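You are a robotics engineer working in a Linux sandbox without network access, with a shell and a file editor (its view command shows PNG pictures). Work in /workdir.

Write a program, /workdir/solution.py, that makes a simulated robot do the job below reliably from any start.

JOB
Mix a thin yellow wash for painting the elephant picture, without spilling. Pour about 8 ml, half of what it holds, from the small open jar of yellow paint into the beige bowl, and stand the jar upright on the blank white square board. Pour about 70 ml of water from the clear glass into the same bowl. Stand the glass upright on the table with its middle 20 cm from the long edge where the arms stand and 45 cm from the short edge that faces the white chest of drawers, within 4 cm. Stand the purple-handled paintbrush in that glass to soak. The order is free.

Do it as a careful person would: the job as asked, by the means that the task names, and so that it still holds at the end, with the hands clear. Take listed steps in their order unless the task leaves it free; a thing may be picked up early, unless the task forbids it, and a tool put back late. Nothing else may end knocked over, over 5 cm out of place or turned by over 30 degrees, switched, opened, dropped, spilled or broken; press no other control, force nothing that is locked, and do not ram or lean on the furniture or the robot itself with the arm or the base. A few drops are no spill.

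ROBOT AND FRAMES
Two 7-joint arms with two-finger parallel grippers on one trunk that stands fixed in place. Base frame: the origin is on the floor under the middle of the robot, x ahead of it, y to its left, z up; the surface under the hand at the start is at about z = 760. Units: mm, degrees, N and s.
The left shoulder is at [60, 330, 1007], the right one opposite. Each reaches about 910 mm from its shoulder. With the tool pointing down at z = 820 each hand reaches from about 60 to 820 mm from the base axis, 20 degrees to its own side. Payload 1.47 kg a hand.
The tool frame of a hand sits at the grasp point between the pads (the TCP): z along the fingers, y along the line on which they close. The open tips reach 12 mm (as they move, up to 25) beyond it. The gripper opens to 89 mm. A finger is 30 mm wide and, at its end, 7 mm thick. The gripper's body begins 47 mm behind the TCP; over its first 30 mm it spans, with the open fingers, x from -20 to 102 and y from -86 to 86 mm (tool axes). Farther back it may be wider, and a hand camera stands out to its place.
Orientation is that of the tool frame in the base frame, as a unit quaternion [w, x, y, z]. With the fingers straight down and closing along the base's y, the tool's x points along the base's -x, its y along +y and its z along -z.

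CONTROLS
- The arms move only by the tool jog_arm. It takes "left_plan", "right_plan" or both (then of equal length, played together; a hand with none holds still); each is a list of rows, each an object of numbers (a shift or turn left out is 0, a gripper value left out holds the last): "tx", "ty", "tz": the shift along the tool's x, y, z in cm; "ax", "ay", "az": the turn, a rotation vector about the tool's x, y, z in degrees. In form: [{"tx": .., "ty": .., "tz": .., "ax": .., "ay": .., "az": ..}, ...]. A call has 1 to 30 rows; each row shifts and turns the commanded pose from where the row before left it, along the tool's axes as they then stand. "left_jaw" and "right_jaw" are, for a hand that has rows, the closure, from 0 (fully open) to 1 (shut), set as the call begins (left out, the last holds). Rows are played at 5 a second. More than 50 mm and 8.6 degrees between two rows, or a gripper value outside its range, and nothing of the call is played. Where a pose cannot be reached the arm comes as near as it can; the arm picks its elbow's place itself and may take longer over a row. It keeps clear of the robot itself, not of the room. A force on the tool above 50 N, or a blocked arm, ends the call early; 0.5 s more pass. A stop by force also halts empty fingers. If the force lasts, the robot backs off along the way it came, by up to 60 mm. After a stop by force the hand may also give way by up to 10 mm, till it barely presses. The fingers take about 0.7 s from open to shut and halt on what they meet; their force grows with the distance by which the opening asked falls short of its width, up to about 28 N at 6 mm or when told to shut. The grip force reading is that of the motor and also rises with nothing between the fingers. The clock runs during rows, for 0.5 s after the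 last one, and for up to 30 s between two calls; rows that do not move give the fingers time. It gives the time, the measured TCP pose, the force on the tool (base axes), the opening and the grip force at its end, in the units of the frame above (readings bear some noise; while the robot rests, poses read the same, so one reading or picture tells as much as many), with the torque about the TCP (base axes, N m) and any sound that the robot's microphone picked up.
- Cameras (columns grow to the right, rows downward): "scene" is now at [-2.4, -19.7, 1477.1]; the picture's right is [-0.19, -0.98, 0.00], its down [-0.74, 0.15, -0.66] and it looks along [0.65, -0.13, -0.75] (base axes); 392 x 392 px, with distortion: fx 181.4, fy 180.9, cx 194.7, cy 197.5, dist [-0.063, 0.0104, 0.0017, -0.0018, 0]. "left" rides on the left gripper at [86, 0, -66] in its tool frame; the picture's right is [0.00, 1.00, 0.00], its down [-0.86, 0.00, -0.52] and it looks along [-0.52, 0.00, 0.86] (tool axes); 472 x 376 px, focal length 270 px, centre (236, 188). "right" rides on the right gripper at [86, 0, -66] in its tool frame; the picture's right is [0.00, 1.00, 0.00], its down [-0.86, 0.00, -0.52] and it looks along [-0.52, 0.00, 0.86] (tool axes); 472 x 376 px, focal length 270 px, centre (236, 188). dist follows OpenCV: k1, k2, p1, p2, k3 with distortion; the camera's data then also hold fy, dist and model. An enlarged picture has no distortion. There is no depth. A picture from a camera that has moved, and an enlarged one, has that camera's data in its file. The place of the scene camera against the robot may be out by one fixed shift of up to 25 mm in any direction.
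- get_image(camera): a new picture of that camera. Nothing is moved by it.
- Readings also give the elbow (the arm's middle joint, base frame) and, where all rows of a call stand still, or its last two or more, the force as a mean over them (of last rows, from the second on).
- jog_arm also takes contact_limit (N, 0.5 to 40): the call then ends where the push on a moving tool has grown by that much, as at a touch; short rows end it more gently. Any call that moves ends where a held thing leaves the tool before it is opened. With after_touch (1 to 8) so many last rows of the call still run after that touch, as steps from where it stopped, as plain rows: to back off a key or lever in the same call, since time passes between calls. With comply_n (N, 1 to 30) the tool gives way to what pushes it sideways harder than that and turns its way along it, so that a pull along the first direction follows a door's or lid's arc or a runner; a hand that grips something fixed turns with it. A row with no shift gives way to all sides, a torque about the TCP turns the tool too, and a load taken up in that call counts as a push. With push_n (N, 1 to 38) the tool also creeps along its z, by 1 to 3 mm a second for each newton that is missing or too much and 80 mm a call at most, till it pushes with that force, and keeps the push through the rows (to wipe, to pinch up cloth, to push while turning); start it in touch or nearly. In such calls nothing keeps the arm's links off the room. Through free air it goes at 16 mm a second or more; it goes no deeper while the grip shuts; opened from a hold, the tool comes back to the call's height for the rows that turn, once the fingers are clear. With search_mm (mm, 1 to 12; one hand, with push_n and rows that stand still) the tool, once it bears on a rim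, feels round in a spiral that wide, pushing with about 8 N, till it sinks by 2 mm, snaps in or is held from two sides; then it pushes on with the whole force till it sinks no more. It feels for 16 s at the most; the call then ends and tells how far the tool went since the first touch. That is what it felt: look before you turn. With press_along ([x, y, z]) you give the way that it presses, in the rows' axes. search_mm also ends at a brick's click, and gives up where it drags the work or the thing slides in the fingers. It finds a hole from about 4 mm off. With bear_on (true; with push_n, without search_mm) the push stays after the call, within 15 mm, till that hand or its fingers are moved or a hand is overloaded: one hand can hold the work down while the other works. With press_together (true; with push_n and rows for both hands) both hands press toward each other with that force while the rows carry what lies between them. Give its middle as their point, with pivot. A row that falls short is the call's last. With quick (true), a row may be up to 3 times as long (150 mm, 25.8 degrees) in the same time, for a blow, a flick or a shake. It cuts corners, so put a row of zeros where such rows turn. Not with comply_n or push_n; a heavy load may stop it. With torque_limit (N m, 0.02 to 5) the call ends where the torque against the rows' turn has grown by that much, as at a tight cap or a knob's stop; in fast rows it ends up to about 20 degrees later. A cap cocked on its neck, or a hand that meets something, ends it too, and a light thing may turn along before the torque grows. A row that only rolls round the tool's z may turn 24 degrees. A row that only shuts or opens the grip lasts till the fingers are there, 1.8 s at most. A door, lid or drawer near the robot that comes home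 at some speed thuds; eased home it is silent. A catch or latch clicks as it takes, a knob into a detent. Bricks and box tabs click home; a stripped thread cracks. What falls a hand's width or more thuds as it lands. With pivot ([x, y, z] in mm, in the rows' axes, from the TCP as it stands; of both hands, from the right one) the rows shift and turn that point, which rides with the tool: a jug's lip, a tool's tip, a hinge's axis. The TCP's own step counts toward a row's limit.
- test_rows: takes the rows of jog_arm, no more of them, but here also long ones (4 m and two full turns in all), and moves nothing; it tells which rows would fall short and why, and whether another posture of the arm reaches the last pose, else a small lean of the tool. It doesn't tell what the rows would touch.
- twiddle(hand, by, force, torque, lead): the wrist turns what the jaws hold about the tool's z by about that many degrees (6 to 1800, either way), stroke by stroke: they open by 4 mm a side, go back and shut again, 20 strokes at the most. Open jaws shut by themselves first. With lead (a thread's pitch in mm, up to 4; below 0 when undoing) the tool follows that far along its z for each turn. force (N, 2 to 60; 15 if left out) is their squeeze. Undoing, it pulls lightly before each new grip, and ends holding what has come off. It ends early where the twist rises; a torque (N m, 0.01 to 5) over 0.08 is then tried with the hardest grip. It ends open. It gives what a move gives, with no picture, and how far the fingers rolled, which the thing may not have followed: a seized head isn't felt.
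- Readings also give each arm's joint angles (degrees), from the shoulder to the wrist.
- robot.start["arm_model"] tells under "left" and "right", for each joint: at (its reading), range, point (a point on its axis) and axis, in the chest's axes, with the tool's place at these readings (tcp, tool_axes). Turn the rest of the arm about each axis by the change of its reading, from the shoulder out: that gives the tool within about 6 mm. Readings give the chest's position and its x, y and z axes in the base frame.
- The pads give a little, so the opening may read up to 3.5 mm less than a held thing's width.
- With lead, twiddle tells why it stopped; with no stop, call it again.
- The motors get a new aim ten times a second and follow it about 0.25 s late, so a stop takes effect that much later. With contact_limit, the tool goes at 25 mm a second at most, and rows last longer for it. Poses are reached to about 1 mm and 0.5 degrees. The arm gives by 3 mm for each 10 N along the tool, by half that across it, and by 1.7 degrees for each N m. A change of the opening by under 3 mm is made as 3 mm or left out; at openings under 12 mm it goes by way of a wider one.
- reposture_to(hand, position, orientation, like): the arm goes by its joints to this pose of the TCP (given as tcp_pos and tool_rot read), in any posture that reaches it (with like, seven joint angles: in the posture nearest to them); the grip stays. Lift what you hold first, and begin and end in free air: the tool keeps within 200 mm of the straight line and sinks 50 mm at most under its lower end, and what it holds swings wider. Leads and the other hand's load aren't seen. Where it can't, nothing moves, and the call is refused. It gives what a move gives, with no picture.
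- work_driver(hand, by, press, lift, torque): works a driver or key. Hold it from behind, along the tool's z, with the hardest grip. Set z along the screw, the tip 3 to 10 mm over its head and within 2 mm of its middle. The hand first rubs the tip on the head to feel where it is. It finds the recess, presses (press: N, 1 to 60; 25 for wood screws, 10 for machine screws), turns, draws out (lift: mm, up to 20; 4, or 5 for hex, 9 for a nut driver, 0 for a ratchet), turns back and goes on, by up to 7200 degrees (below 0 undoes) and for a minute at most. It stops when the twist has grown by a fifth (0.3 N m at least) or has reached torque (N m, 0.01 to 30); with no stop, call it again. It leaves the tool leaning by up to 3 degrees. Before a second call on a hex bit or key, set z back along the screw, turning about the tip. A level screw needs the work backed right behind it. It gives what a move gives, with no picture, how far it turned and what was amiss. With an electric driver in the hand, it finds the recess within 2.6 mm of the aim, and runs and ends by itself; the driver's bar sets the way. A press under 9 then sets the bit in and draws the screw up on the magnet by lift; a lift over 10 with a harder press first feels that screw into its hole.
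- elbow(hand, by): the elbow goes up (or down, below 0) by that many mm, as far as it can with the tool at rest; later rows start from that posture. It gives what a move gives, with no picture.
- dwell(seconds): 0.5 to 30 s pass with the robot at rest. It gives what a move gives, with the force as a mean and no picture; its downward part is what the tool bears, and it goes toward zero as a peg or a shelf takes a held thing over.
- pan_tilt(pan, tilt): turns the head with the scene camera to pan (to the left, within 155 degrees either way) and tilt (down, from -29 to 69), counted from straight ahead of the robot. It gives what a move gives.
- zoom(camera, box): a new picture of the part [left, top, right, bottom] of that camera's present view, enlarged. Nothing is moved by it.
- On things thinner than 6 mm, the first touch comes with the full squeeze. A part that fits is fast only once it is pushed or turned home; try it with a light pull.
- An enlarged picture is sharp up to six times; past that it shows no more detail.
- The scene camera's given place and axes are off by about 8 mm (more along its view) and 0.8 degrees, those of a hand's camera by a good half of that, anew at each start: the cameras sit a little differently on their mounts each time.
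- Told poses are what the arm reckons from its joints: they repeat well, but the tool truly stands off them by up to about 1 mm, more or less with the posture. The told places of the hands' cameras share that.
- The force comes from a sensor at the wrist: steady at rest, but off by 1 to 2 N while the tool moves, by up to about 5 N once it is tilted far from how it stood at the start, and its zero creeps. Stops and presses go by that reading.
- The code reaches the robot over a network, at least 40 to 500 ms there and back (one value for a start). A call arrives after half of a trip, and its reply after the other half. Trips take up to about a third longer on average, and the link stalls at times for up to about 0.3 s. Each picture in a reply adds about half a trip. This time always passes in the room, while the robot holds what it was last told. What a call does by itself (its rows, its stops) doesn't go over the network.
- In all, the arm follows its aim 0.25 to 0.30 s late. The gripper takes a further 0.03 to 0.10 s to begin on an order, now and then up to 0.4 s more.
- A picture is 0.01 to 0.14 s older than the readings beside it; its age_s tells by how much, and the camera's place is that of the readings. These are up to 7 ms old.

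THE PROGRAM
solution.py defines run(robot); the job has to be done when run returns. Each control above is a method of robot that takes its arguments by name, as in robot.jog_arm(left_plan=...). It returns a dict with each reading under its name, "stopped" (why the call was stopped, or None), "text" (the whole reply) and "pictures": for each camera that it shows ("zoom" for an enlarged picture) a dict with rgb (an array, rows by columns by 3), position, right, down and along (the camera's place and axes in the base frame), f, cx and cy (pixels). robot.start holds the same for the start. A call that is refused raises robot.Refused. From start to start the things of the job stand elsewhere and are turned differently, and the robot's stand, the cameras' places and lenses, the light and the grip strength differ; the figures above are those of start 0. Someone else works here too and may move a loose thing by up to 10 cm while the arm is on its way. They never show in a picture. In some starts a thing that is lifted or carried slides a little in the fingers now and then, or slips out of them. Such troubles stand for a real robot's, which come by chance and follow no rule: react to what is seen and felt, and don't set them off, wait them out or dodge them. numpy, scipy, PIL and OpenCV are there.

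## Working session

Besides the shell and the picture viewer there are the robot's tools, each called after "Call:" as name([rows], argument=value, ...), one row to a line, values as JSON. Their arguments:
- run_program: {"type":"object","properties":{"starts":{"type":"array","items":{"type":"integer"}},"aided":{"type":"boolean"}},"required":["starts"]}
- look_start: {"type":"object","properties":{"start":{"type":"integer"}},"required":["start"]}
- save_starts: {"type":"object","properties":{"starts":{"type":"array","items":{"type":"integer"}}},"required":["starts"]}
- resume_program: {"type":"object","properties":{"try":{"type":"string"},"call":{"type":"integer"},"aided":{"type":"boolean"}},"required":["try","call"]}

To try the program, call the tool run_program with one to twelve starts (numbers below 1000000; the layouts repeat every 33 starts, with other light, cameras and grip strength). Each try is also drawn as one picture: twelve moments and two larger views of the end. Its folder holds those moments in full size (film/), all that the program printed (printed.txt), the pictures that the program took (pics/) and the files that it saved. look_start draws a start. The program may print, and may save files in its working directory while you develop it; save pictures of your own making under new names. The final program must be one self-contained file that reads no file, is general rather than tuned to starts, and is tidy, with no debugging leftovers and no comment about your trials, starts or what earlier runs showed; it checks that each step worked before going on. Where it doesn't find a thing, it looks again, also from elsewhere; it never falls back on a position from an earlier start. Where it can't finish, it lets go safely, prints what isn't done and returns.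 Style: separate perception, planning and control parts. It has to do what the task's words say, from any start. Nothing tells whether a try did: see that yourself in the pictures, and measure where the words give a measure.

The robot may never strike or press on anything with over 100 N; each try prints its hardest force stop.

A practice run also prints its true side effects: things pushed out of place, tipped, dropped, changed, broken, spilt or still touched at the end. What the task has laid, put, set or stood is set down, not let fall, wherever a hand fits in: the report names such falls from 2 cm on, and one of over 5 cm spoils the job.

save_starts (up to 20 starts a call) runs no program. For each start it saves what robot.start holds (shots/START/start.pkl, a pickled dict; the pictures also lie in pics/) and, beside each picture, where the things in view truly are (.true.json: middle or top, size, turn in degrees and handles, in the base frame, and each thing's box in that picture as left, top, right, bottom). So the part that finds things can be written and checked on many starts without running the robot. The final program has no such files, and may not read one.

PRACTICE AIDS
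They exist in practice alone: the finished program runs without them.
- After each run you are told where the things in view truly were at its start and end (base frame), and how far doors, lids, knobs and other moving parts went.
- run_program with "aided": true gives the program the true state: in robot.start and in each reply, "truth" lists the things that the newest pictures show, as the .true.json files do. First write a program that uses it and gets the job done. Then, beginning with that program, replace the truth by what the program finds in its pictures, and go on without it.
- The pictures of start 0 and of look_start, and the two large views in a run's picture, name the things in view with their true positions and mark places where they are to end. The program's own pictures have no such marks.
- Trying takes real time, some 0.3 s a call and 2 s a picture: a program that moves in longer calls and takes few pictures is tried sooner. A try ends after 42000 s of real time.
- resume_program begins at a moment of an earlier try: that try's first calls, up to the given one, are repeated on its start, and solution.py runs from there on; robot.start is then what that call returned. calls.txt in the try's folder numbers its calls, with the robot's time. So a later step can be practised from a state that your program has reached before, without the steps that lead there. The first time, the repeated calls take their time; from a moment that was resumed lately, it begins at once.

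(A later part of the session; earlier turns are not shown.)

Call:
run_program(starts=[35,50,46], aided=true)

```text
start 35: the program ran to its end; ended at 191 s after 99 calls; force stops 0; side effects: spilled 66 ml or g; something was spilt; picture: runs/026_start35/film.png
truly, at the start (base frame, mm): paint jar middle [616.0, 298.0, 779.0], turned 140.0 degrees; bead bowl middle [403.0, 32.0, 781.0], turned 125.0 degrees; blank board middle [348.0, 243.0, 762.0], turned 119.0 degrees; rinsing glass middle [867.0, -278.0, 803.0], turned -4.0 degrees; craft table top top [620.0, 50.0, 760.0], turned -90.0 degrees; flat paintbrush middle [568.0, -54.0, 767.0], turned 45.0 degrees; tape roll middle [530.0, -137.0, 763.0], turned 96.0 degrees; eraser middle [520.0, -250.0, 766.0], turned -65.0 degrees
truly, at the end (base frame, mm): paint jar middle [616.0, 298.0, 779.0], turned 140.0 degrees; bead bowl middle [403.0, 32.0, 781.0], turned 125.0 degrees; blank board middle [348.0, 243.0, 762.0], turned 119.0 degrees; rinsing glass middle [411.0, -252.0, 803.0], turned 43.0 degrees; craft table top top [620.0, 50.0, 760.0], turned -90.0 degrees; flat paintbrush middle [568.0, -54.0, 767.0], turned 45.0 degrees; eraser middle [520.0, -250.0, 766.0], turned -65.0 degrees; tape roll middle [530.0, -137.0, 763.0], turned 96.0 degrees; colouring pencil middle [571.0, -473.0, 763.0], turned -2.0 degrees; mixing cup middle [650.0, -195.0, 776.0], turned -90.0 degrees; craft dryer middle [669.0, -383.0, 783.0], turned 160.0 degrees; colouring pencil middle [577.0, -504.0, 763.0], turned 1.0 degrees; pencil middle [634.0, -142.0, 763.0], turned -14.0 degrees; colouring pencil middle [583.0, -534.0, 763.0], turned 4.0 degrees
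truly, parts that move: glue pump slides from 0 (shut) to 13 (open) mm: -0 at the start, -0 to -0 on the way, -0 at the end; shavings drawer slides from 0 (shut) to 52 (open) mm: -0 at the start, -0 to -0 on the way, -0 at the end; dryer switch slides from 0 (shut) to 16 (open) mm: -0 at the start, -0 to -0 on the way, -0 at the end
first 133.1 in hand 71.5 hover left 60.9

start 50: the program ran to its end; ended at 197 s after 94 calls; force stops 0; side effects: spilled 92 ml or g; something was spilt; picture: runs/026_start50/film.png
truly, at the start (base frame, mm): paint jar middle [714.0, 205.0, 779.0], turned 121.0 degrees; bead bowl middle [328.0, 26.0, 781.0], turned -81.0 degrees; blank board middle [377.0, 347.0, 762.0], turned -83.0 degrees; rinsing glass middle [841.0, -220.0, 803.0], turned -31.0 degrees; craft table top top [670.0, 0.0, 760.0], turned -90.0 degrees; flat paintbrush middle [618.0, -104.0, 767.0], turned 45.0 degrees; tape roll middle [580.0, -187.0, 763.0], turned 96.0 degrees; eraser middle [570.0, -300.0, 766.0], turned -65.0 degrees
truly, at the end (base frame, mm): paint jar middle [714.0, 205.0, 779.0], turned 121.0 degrees; bead bowl middle [328.0, 26.0, 781.0], turned -81.0 degrees; blank board middle [377.0, 347.0, 762.0], turned -83.0 degrees; rinsing glass middle [460.0, -303.0, 803.0], turned 12.0 degrees; craft table top top [670.0, 0.0, 760.0], turned -90.0 degrees; flat paintbrush middle [618.0, -104.0, 767.0], turned 45.0 degrees; eraser middle [570.0, -300.0, 766.0], turned -65.0 degrees; tape roll middle [580.0, -187.0, 763.0], turned 96.0 degrees; dryer switch middle [726.0, -435.0, 810.0], slid to -0.0 (shut 0.0, open 16.0); colouring pencil middle [621.0, -523.0, 763.0], turned -2.0 degrees; mixing cup middle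 [700.0, -245.0, 776.0], turned -90.0 degrees; colouring pencil middle [627.0, -554.0, 763.0], turned 1.0 degrees; craft dryer middle [719.0, -433.0, 783.0], turned 160.0 degrees; pencil middle [684.0, -192.0, 763.0], turned -14.0 degrees; colouring pencil middle [633.0, -584.0, 763.0], turned 4.0 degrees
truly, parts that move: painting turntable turns from 0 (shut) to 360 (open) degrees: 0 at the start, 0 to 0 on the way, 0 at the end; glue pump slides from 0 (shut) to 13 (open) mm: -0 at the start, -0 to -0 on the way, -0 at the end; dryer switch slides from 0 (shut) to 16 (open) mm: -0 at the start, -0 to -0 on the way, -0 at the end; shavings drawer slides from 0 (shut) to 52 (open) mm: -0 at the start, -0 to -0 on the way, -0 at the end
first 130.6 in hand 92.1 hover left 30.1

start 46: the program ran to its end; ended at 216 s after 100 calls; force stops 0; side effects: spilled 80 ml or g; something was spilt; picture: runs/026_start46/film.png
truly, at the start (base frame, mm): paint jar middle [658.0, 123.0, 779.0], turned -118.0 degrees; bead bowl middle [420.0, -30.0, 781.0], turned -90.0 degrees; blank board middle [390.0, 200.0, 762.0], turned -90.0 degrees; rinsing glass middle [750.0, -205.0, 803.0], turned -90.0 degrees; craft table top top [620.0, 50.0, 760.0], turned -90.0 degrees; flat paintbrush middle [568.0, -53.0, 767.0], turned 45.0 degrees; tape roll middle [530.0, -137.0, 763.0], turned 96.0 degrees; eraser middle [520.0, -250.0, 766.0], turned -65.0 degrees; marker cap middle [542.0, 734.0, 766.0], turned 85.0 degrees; marker cap middle [532.0, 760.0, 766.0], turned 92.0 degrees; pencil middle [634.0, -142.0, 763.0], turned -14.0 degrees; stick-on mirror middle [532.0, 369.0, 762.0], turned -90.0 degrees; mixing cup middle [650.0, -195.0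, 776.0], turned -90.0 degrees; stick-on mirror middle [559.0, 374.0, 762.0], turned -90.0 degrees; blue marker pen middle [595.0, 730.0, 766.0], turned 85.0 degrees
truly, at the end (base frame, mm): paint jar middle [658.0, 123.0, 779.0], turned -118.0 degrees; bead bowl middle [420.0, -30.0, 781.0], turned -90.0 degrees; blank board middle [390.0, 200.0, 762.0], turned -90.0 degrees; rinsing glass middle [411.0, -251.0, 803.0], turned -58.0 degrees; craft table top top [620.0, 50.0, 760.0], turned -90.0 degrees; flat paintbrush middle [568.0, -53.0, 767.0], turned 45.0 degrees; eraser middle [520.0, -250.0, 766.0], turned -65.0 degrees; tape roll middle [530.0, -137.0, 763.0], turned 96.0 degrees; colouring pencil middle [571.0, -473.0, 763.0], turned -2.0 degrees; mixing cup middle [650.0, -195.0, 776.0], turned -90.0 degrees; craft dryer middle [669.0, -382.0, 783.0], turned 160.0 degrees; colouring pencil middle [577.0, -503.0, 763.0], turned 1.0 degrees; pencil middle [634.0, -142.0, 763.0], turned -14.0 degrees; colouring pencil middle [583.0, -534.0, 763.0], turned 4.0 degrees
truly, parts that move: glue pump slides from 0 (shut) to 13 (open) mm: -0 at the start, -0 to -0 on the way, -0 at the end; dryer switch slides from 0 (shut) to 16 (open) mm: -0 at the start, -0 to -0 on the way, -0 at the end; shavings drawer slides from 0 (shut) to 52 (open) mm: -0 at the start, -0 to -0 on the way, -0 at the end
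first 129.1 in hand 82.0 hover left 37.2
```

```bash
cd /workdir && ls && ls dev dev/src && wc -l dev/src/* && ls runs | tail -20
```

```text
dev
pics
runs
shots
solution.py
start0
dev:
base.py
build.sh
cal.py
cloud0.pkl
cloud14.pkl
cloud16.pkl
cloud18.pkl
cloud21.pkl
cloud29.pkl
cloud30.pkl
cloud31.pkl
cloud32.pkl
cloud9.pkl
e1.py
e10.py
e11.py
e12.py
e13.py
e2.py
e3.py
e4.py
e5.py
e6.py
e7.py
e8.py
e9.py
ed.py
ev.py
fing.pkl
fing.py
ikfit.py
kin_old.py
lay.py
m0.png
m12.png
m24.png
mont.py
off.py
pics.py
pp.py
resume.py
rl.py
src
summ.py
t1.py
t10.py
t11.py
t12.py
t13.py
t14.py
t15.py
t16.py
t2.py
t20.py
t21.py
t22.py
t23.py
t24.py
t25.py
t26.py
t27.py
t28.py
t29.py
t3.py
t4.py
t5.py
t6.py
t7.py
t8.py
t9.py
v.png
w.png
x1.py
x2.py
xbase.py

dev/src:
a_head.py
b_camera.py
c_find.py
d_fit.py
e_kin.py
f_plan.py
g_hand.py
h_scout.py
i_job.py
z_dev.py
  125 dev/src/a_head.py
  141 dev/src/b_camera.py
  249 dev/src/c_find.py
  160 dev/src/d_fit.py
  170 dev/src/e_kin.py
  258 dev/src/f_plan.py
  191 dev/src/g_hand.py
  161 dev/src/h_scout.py
  355 dev/src/i_job.py
   93 dev/src/z_dev.py
 1903 total
024_start49
024_start54
024_start62
024_start63
024_start65
025_start35
025_start36
025_start37
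025_start39
025_start40
025_start41
025_start43
025_start45
025_start46
025_start48
025_start49
025_start50
026_start35
026_start46
026_start50
```

```bash
cd /workdir && cat dev/src/i_job.py
```

```text
# ----------------------------------------------------------------------------------------
# Control: the job
# ----------------------------------------------------------------------------------------

PAINT_SLACK, WATER_SLACK, GLASS_SLACK, JAR_SLACK = 1.0, 10.0, 33.0, 55.0
PAINT_PER_DEGREE, PAINT_STEPS = 0.19, (6.0, 25.0)
FLOW_LAG = 3.0
AWKWARD = 8.5
TRIES, STEP_TRIES = 4, 6


class Job:
    """The job's steps, each checked before the next."""

    def __init__(self, robot):
        self.hands = [Hand(robot, side) for side in SIDES]
        self.room = Room()
        self.scout = Scout(self.hands, self.room)
        self.paint, self.paint_tilt = 0.0, 57.0
        self.water, self.first_water = 0.0, None
        self.brush_was_moved = False

    # Picking up, carrying and setting down

    def way_on(self, hand, *stages):
        """The best plan from here on with what the hand holds."""
        start = Plan(hand.tool, hand.load.hold, hand.joints[None])
        for plan in self.scout.planner(hand, (hand.load.name,)).search([start], *stages)[:8]:
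            if hand.reaches(plan.route()):
                return plan
        raise Trouble(f"there is no way on with the {hand.load.name}")

    def stands(self, vessel):
        """Places for the vessel's foot at the end, the best first."""
        middle = self.scout.place("board") if vessel is JAR else self.scout.glass_goal()
        return [middle, *circle(middle, UP, 35.0 if vessel is JAR else 22.0, 6)]

    def choose(self, name, make_plans, limit=math.inf):
        """The hand with the best plan for picking up a thing, brought to where that plan begins; or None."""
        options = [(hand, plan) for hand in self.hands
                   for plan in make_plans(self.scout.planner(hand, (name,))) if plan.cost < limit]
        for hand, plan in sorted(options, key=lambda option: option[1].cost)[:8]:
            self.scout.other(hand).park()
            hand.travel(raised_to(plan.legs[0].carry[0], TRANSIT), plan.track[0])
            if hand.reaches(plan.route()):
                return hand, plan
        return None

    def choose_grasp(self, vessel, frame, to_pour):
        """A grasp to pour with or, where that is awkward, one that only brings the vessel to its place for a new grasp."""
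        stands = self.stands(vessel)
        pours = partial(Planner.pours, vessel=vessel, bowl=self.scout.place("bowl"))
        set_downs = partial(Planner.set_downs, vessel=vessel, places=stands)
        at_place = apart(frame[:3, 3], stands[0]) < 40.0
        choice = None
        if to_pour:
            choice = self.choose(vessel.name, lambda planner: planner.grasp_vessel(vessel, frame, pours, set_downs),
                                 math.inf if at_place else AWKWARD)
        if choice is None and not (to_pour and at_place):
            choice = self.choose(vessel.name, lambda planner: planner.grasp_vessel(vessel, frame, set_downs))
        if choice is None:
            raise Trouble(f"no arm has a way to handle the {vessel.name}")
        return choice

    def pick_up(self, vessel, to_pour):
        """Gives the hand that holds the vessel, and whether it can pour with that grasp."""
        for _ in range(TRIES):
            frame = self.scout.locate(vessel.name)
            hand, plan = self.choose_grasp(vessel, frame, to_pour)
            hand.jaws(vessel.opening)
            hand.glide(*plan.legs[0].carry)
            seen = self.scout.measure(hand, vessel.name, frame[:3, 3], 20.0)
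            if seen is None or apart(seen[:3, 3], frame[:3, 3]) > 10.0:
                continue
            hover, grasp, lifted = (moved(tool, seen[:3, 3] - frame[:3, 3])
                                    for tool in plan.legs[0].carry + plan.legs[0].poses)
            hand.glide(hover)
            if not hand.feel(grasp, 25.0, 0.0):
                hand.jaws(0.0)
                if vessel.widths[0] < hand.opening < vessel.widths[1]:
                    hand.load = Load(vessel.name, plan.hold, hand.tool, vessel.opening)
                    hand.glide(lifted, speed=35.0, turn_rate=12.0)
                    return hand, len(plan.legs) == 3
                hand.jaws(vessel.opening)
            hand.glide(hover, speed=40.0)
        raise Trouble(f"the {vessel.name} could not be grasped")

    def check_hold(self, hand, vessel):
        """Measures how the upright vessel sits in the fingers, and the glass's water; tells whether the grasp is still good."""
        expected = hand.tool @ np.linalg.inv(hand.load.hold)
        if vessel is JAR:
            mouth = measure_jar(hand.close_up(expected[:3, 3], 35.0), expected[:3, 3], 20.0)
            if mouth is None:
                return False
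            found = pose(mouth, expected[:3, :3])
        else:
            picture = hand.picture()
            found = find_held_rim(picture, expected)
            found, level = measure_glass(picture, found, (4.0, 4.0, 6.0)) or (found, None)
            self.room.water = self.room.water if level is None else water_at_level(level)
        change = np.linalg.inv(expected) @ found
        slide, tilt = math.hypot(change[0, 3], change[2, 3]), math.degrees(math.atan2(change[0, 2], change[2, 2]))
        if slide > (8.0 if vessel is JAR else 4.0) or abs(tilt) > 3.5:
            change = tilted(change[:3, 3] * (1.0, 0.0, 1.0), 0.0, tilt if abs(tilt) > 2.0 else 0.0)
            hand.load.hold = np.linalg.inv(change) @ hand.load.hold
        return slide < 10.0 and abs(tilt) < 6.0

    def look_ahead(self, hand, name):
        """Finds the bowl or the board from a loaded hand; tells whether it has stayed where it was."""
        last, start = self.room.places[name], hand.tool
        for rise in (0.0, 90.0):
            hand.glide(moved(start, rise * UP))
            seen = self.scout.measure(hand, name, last, 125.0)
            if seen is not None:
                hand.glide(start)
                self.room.places[name] = seen[:3, 3]
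                return apart(seen[:3, 3], last) < 20.0
        raise Trouble(f"the {name} is no longer where it was")

    def set_down(self, hand, vessel):
        for _ in range(TRIES):
            plan = self.way_on(hand, partial(Planner.set_downs, vessel=vessel, places=self.stands(vessel)))
            hand.follow(plan.legs[0].carry)
            if vessel is GLASS:
                self.check_hold(hand, vessel)
            if vessel is GLASS or self.look_ahead(hand, "board"):
                frame = plan.legs[0].poses[1] @ np.linalg.inv(plan.hold)
                tool = frame @ hand.load.hold
                hand.glide(moved(tool, 60.0 * UP), speed=80.0)
                if not hand.lower_onto(tool):
                    raise Trouble(f"the {vessel.name} met no support")
                self.room.places[vessel.name] = frame[:3, 3]
                hand.release()
                hand.glide(moved(hand.tool, 80.0 * UP), speed=50.0)
                return
        raise Trouble(f"the place for the {vessel.name} did not stay put")

    # Pouring

    def bring_to_bowl(self, hand, vessel):
        """Leaves the vessel over the bowl, tipped short of pouring, and gives the way to tip it on; None if it needs a new grasp."""
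        for _ in range(TRIES):
            leg = self.way_on(hand, partial(Planner.pours, vessel=vessel, bowl=self.room.places["bowl"]),
                              partial(Planner.set_downs, vessel=vessel, places=self.stands(vessel))).legs[0]
            hand.follow(leg.carry)
            if not self.check_hold(hand, vessel):
                return None
            if self.look_ahead(hand, "bowl"):
                bowl = self.room.places["bowl"]
                pour = Pour(vessel, hand.load.hold, bowl, leg.yaw, self.scout.planner(hand, (vessel.name,)).near)
                hand.glide(pour.approach, *pour.sweep(0.0, vessel.safe_tilt), speed=80.0, turn_rate=20.0)
                picture, expected = hand.picture(), hand.tool @ np.linalg.inv(hand.load.hold)
                slide, turn = (0.0, 0.0) if vessel is JAR else gap(find_held_rim(picture, expected), expected)
                if slide < 8.0 and turn < 10.0 and find_bowl([picture], bowl, 8.0) is not None:
                    return pour
                hand.glide(*pour.sweep(vessel.safe_tilt, 0.0), pour.approach, speed=80.0, turn_rate=20.0)
        raise Trouble("the lip did not stay over the bowl")

    def needs_paint(self):
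        return self.paint < PAINT_WANTED - PAINT_SLACK and self.paint_tilt < JAR.last_tilt

    def pour_paint(self, hand):
        """Tips the jar further step by step, since thick paint flows by the tilt, and measures the pool after each."""
        pour, bowl = self.bring_to_bowl(hand, JAR), self.room.places["bowl"]
        if pour is None:
            return
        while self.needs_paint():
            step = np.clip((PAINT_WANTED - self.paint) / PAINT_PER_DEGREE, *PAINT_STEPS)
            self.paint_tilt = min(JAR.last_tilt, self.paint_tilt + step)
            hand.glide(*pour.sweep(JAR.safe_tilt, self.paint_tilt), turn_rate=25.0)
            hand.wait(3.5)
            back = pour.sweep(self.paint_tilt, JAR.safe_tilt)
            hand.glide(*back, moved(back[-1], -25.0 * heading(pour.yaw)), turn_rate=35.0)
            picture = hand.picture()
            if find_bowl([picture], bowl, 8.0) is None:
                raise Trouble("the bowl is no longer under the lip")
            self.paint = measure_paint(picture, bowl)
        hand.glide(*pour.sweep(JAR.safe_tilt, 0.0), pour.approach)

    def needs_water(self):
        return self.water < WATER_WANTED - WATER_SLACK

    def pour_water(self, hand):
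        """Pours in one flowing move, since a trickle would run down the glass, and measures what has gone."""
        lag = FLOW_LAG
        for _ in range(TRIES):
            pour = self.bring_to_bowl(hand, GLASS)
            if pour is None:
                return
            self.first_water = self.first_water or self.room.water
            tilt = min(GLASS.last_tilt, tilt_that_leaves(self.first_water - WATER_WANTED) + lag)
            start = max(GLASS.safe_tilt, min(tilt, tilt_that_leaves(self.room.water)) - 8.0)
            hand.glide(*pour.sweep(GLASS.safe_tilt, start), turn_rate=15.0)
            rising = np.linspace(start, tilt, math.ceil((tilt - start) / 3.0) + 1)[1:]
            hand.play(pour.poses([*rising, *[tilt] * 5, *np.linspace(tilt, GLASS.safe_tilt, 8)[1:]]))
            self.room.water = min(self.room.water, water_at_tilt(tilt - lag))
            self.water = self.first_water - self.room.water
            hand.glide(*pour.sweep(GLASS.safe_tilt, 0.0), pour.approach, speed=80.0, turn_rate=20.0)
            hand.wait(1.0)
            holds = self.check_hold(hand, GLASS)
            self.water = self.first_water - self.room.water
            if not (holds and self.needs_water()) or tilt == GLASS.last_tilt:
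                return
            lag = tilt - tilt_that_leaves(self.room.water)

    # The brush

    def pick_up_brush(self):
        glass, misses = self.scout.place("glass"), 0
        for _ in range(TRIES):
            brush = self.scout.locate("brush")
            self.room.forget(apply(brush, np.outer(np.arange(0.0, BRUSH_LENGTH, 5.0), UP)), 12.0, TABLE + 30.0)
            grips = self.room.brush_grips[misses:]
            choice = self.choose("brush", lambda planner: planner.grasp_brush(brush, grips, glass))
            if choice is None:
                raise Trouble("no arm has a way to handle the brush")
            hand, plan = choice
            hand.jaws(BRUSH_OPENING)
            hand.glide(*plan.legs[0].carry)
            seen = self.scout.measure(hand, "brush", self.room.places["brush"], 30.0)
            if seen is None or np.any(np.greater(gap(seen @ plan.hold, plan.legs[0].poses[0]), (12.0, 8.0))):
                continue
            grasp = seen @ plan.hold
            hand.glide(moved(grasp, 45.0 * UP))
            hand.lower_onto(grasp)
            hand.glide(moved(hand.tool, 1.2 * UP))
            hand.jaws(0.0)
            if 2.5 < hand.opening < 9.5:
                hand.load = Load("brush", plan.hold, hand.tool, 30.0)
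                self.brush_was_moved = True
                hand.glide(moved(grasp, 45.0 * UP), speed=40.0)
                return hand
            hand.jaws(BRUSH_OPENING)
            misses += 1
        raise Trouble("the brush could not be grasped")

    def stand_brush(self, hand):
        """Lowers the brush into the glass, while the other hand's camera watches from the side."""
        watcher, glass = self.scout.other(hand), self.room.places["glass"]
        for plan in self.scout.planner(hand).insertions(glass, hand.load.hold):
            view = self.scout.planner(watcher, (), plan.track).watch(glass + 60.0 * UP, plan.legs[0].yaw)
            if view:
                break
        else:
            raise Trouble("there is no place from which to watch the brush")
        hand.glide(raised_to(hand.tool, TRANSIT))
        hand.swing(plan.legs[0].carry[0], plan.track[0])
        hand.follow(plan.legs[0].carry)
        watcher.travel(*view)
        picture = watcher.close_up(glass + 85.0 * UP, 135.0)
        brush = measure_held_brush(picture, hand.tool @ np.linalg.inv(hand.load.hold))
        if brush is None:
            raise Trouble("the brush is not to be seen in the fingers")
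        if not any(apart(place, glass) < 12.0 for place in find_glasses([picture], glass, 30.0)):
            raise Trouble("the glass is no longer where it was")
        hand.load.hold = np.linalg.inv(brush) @ hand.tool
        over, mouth, floor, away = insertion_poses(glass, plan.legs[0].yaw, hand.load.hold)
        hand.glide(over)
        hand.glide(mouth, speed=40.0)
        if hand.feel(floor, 25.0, 15.0) and gap(hand.tool, floor)[0] > 25.0:
            raise Trouble("the brush did not go down into the glass")
        hand.release()
        hand.glide(away, speed=50.0)
        watcher.park()

    # The three steps, and how each is seen to be done

    def do_paint(self):
        hand, pours = self.pick_up(JAR, self.needs_paint())
        if pours:
            self.pour_paint(hand)
        self.set_down(hand, JAR)

    def paint_is_done(self):
        if self.needs_paint():
            return False
        jar = self.scout.locate("jar")[:3, 3]
        return apart(jar, self.scout.locate("board")[:3, 3]) < JAR_SLACK

    def do_water(self):
        hand, pours = self.pick_up(GLASS, self.needs_water())
        if pours:
            self.pour_water(hand)
        self.set_down(hand, GLASS)

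    def water_is_done(self):
        if self.needs_water():
            return False
        glass = self.scout.locate("glass")
        return apart(glass[:3, 3], self.scout.glass_goal()) < GLASS_SLACK and lean(glass[:3, 2]) < 8.0

    def do_brush(self):
        self.stand_brush(self.pick_up_brush())

    def brush_is_done(self):
        if not self.brush_was_moved:
            return False
        glass = self.scout.locate("glass")[:3, 3]
        self.room.brush_yaw = measure_standing_brush(self.scout.hover(glass, 360.0).close_up(glass, 130.0), glass)
        return self.room.brush_yaw is not None

    def make_safe(self, trouble):
        """After a mishap: puts down what is held, opens the fingers and takes the hands away."""
        print(f"Mishap: {trouble}.")
        for hand in sorted(self.hands, key=lambda hand: hand.load is not None):
            if hand.load:
                with suppress(Trouble):
                    if not isinstance(trouble, Slipped):
                        hand.take_back()
                with suppress(Trouble):
                    hand.let_go()
            with suppress(Trouble):
                hand.park()

    def run(self):
        """Works until every step is seen to be done or has had its tries; gives what is left undone."""
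        steps = {"paint in the bowl, jar on the board": (self.paint_is_done, self.do_paint),
                 "water in the bowl, glass at its place": (self.water_is_done, self.do_water),
                 "brush in the glass": (self.brush_is_done, self.do_brush)}
        names, tries = list(steps), dict.fromkeys(steps, 0)
        pending, undone, stale = list(names), set(names), True
        while pending:
            name = pending[0]
            is_done, do = steps[name]
            try:
                if stale:
                    self.scout.survey()
                    stale = False
                undone.add(name)
                if is_done():
                    undone.remove(name)
                elif tries[name] < STEP_TRIES:
                    pending = [name, *names[names.index(name) + 1:], *names[:names.index(name)]]
                    do()
                    tries[name] += 1
                    continue
            except Trouble as trouble:
                self.make_safe(trouble)
                stale = not isinstance(trouble, Slipped)
                tries[name] += 1
                if tries[name] < STEP_TRIES:
                    continue
            pending.pop(0)
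        for hand in self.hands:
            with suppress(Trouble):
                hand.park()
        return [name for name in names if name in undone]


def run(robot):
    job = Job(robot)
    undone = job.run()
    print(f"Poured about {job.paint:.1f} ml of paint and {job.water:.0f} ml of water.")
    print("Not done: " + "; ".join(undone) + "." if undone else "All steps are seen to be done.")
```

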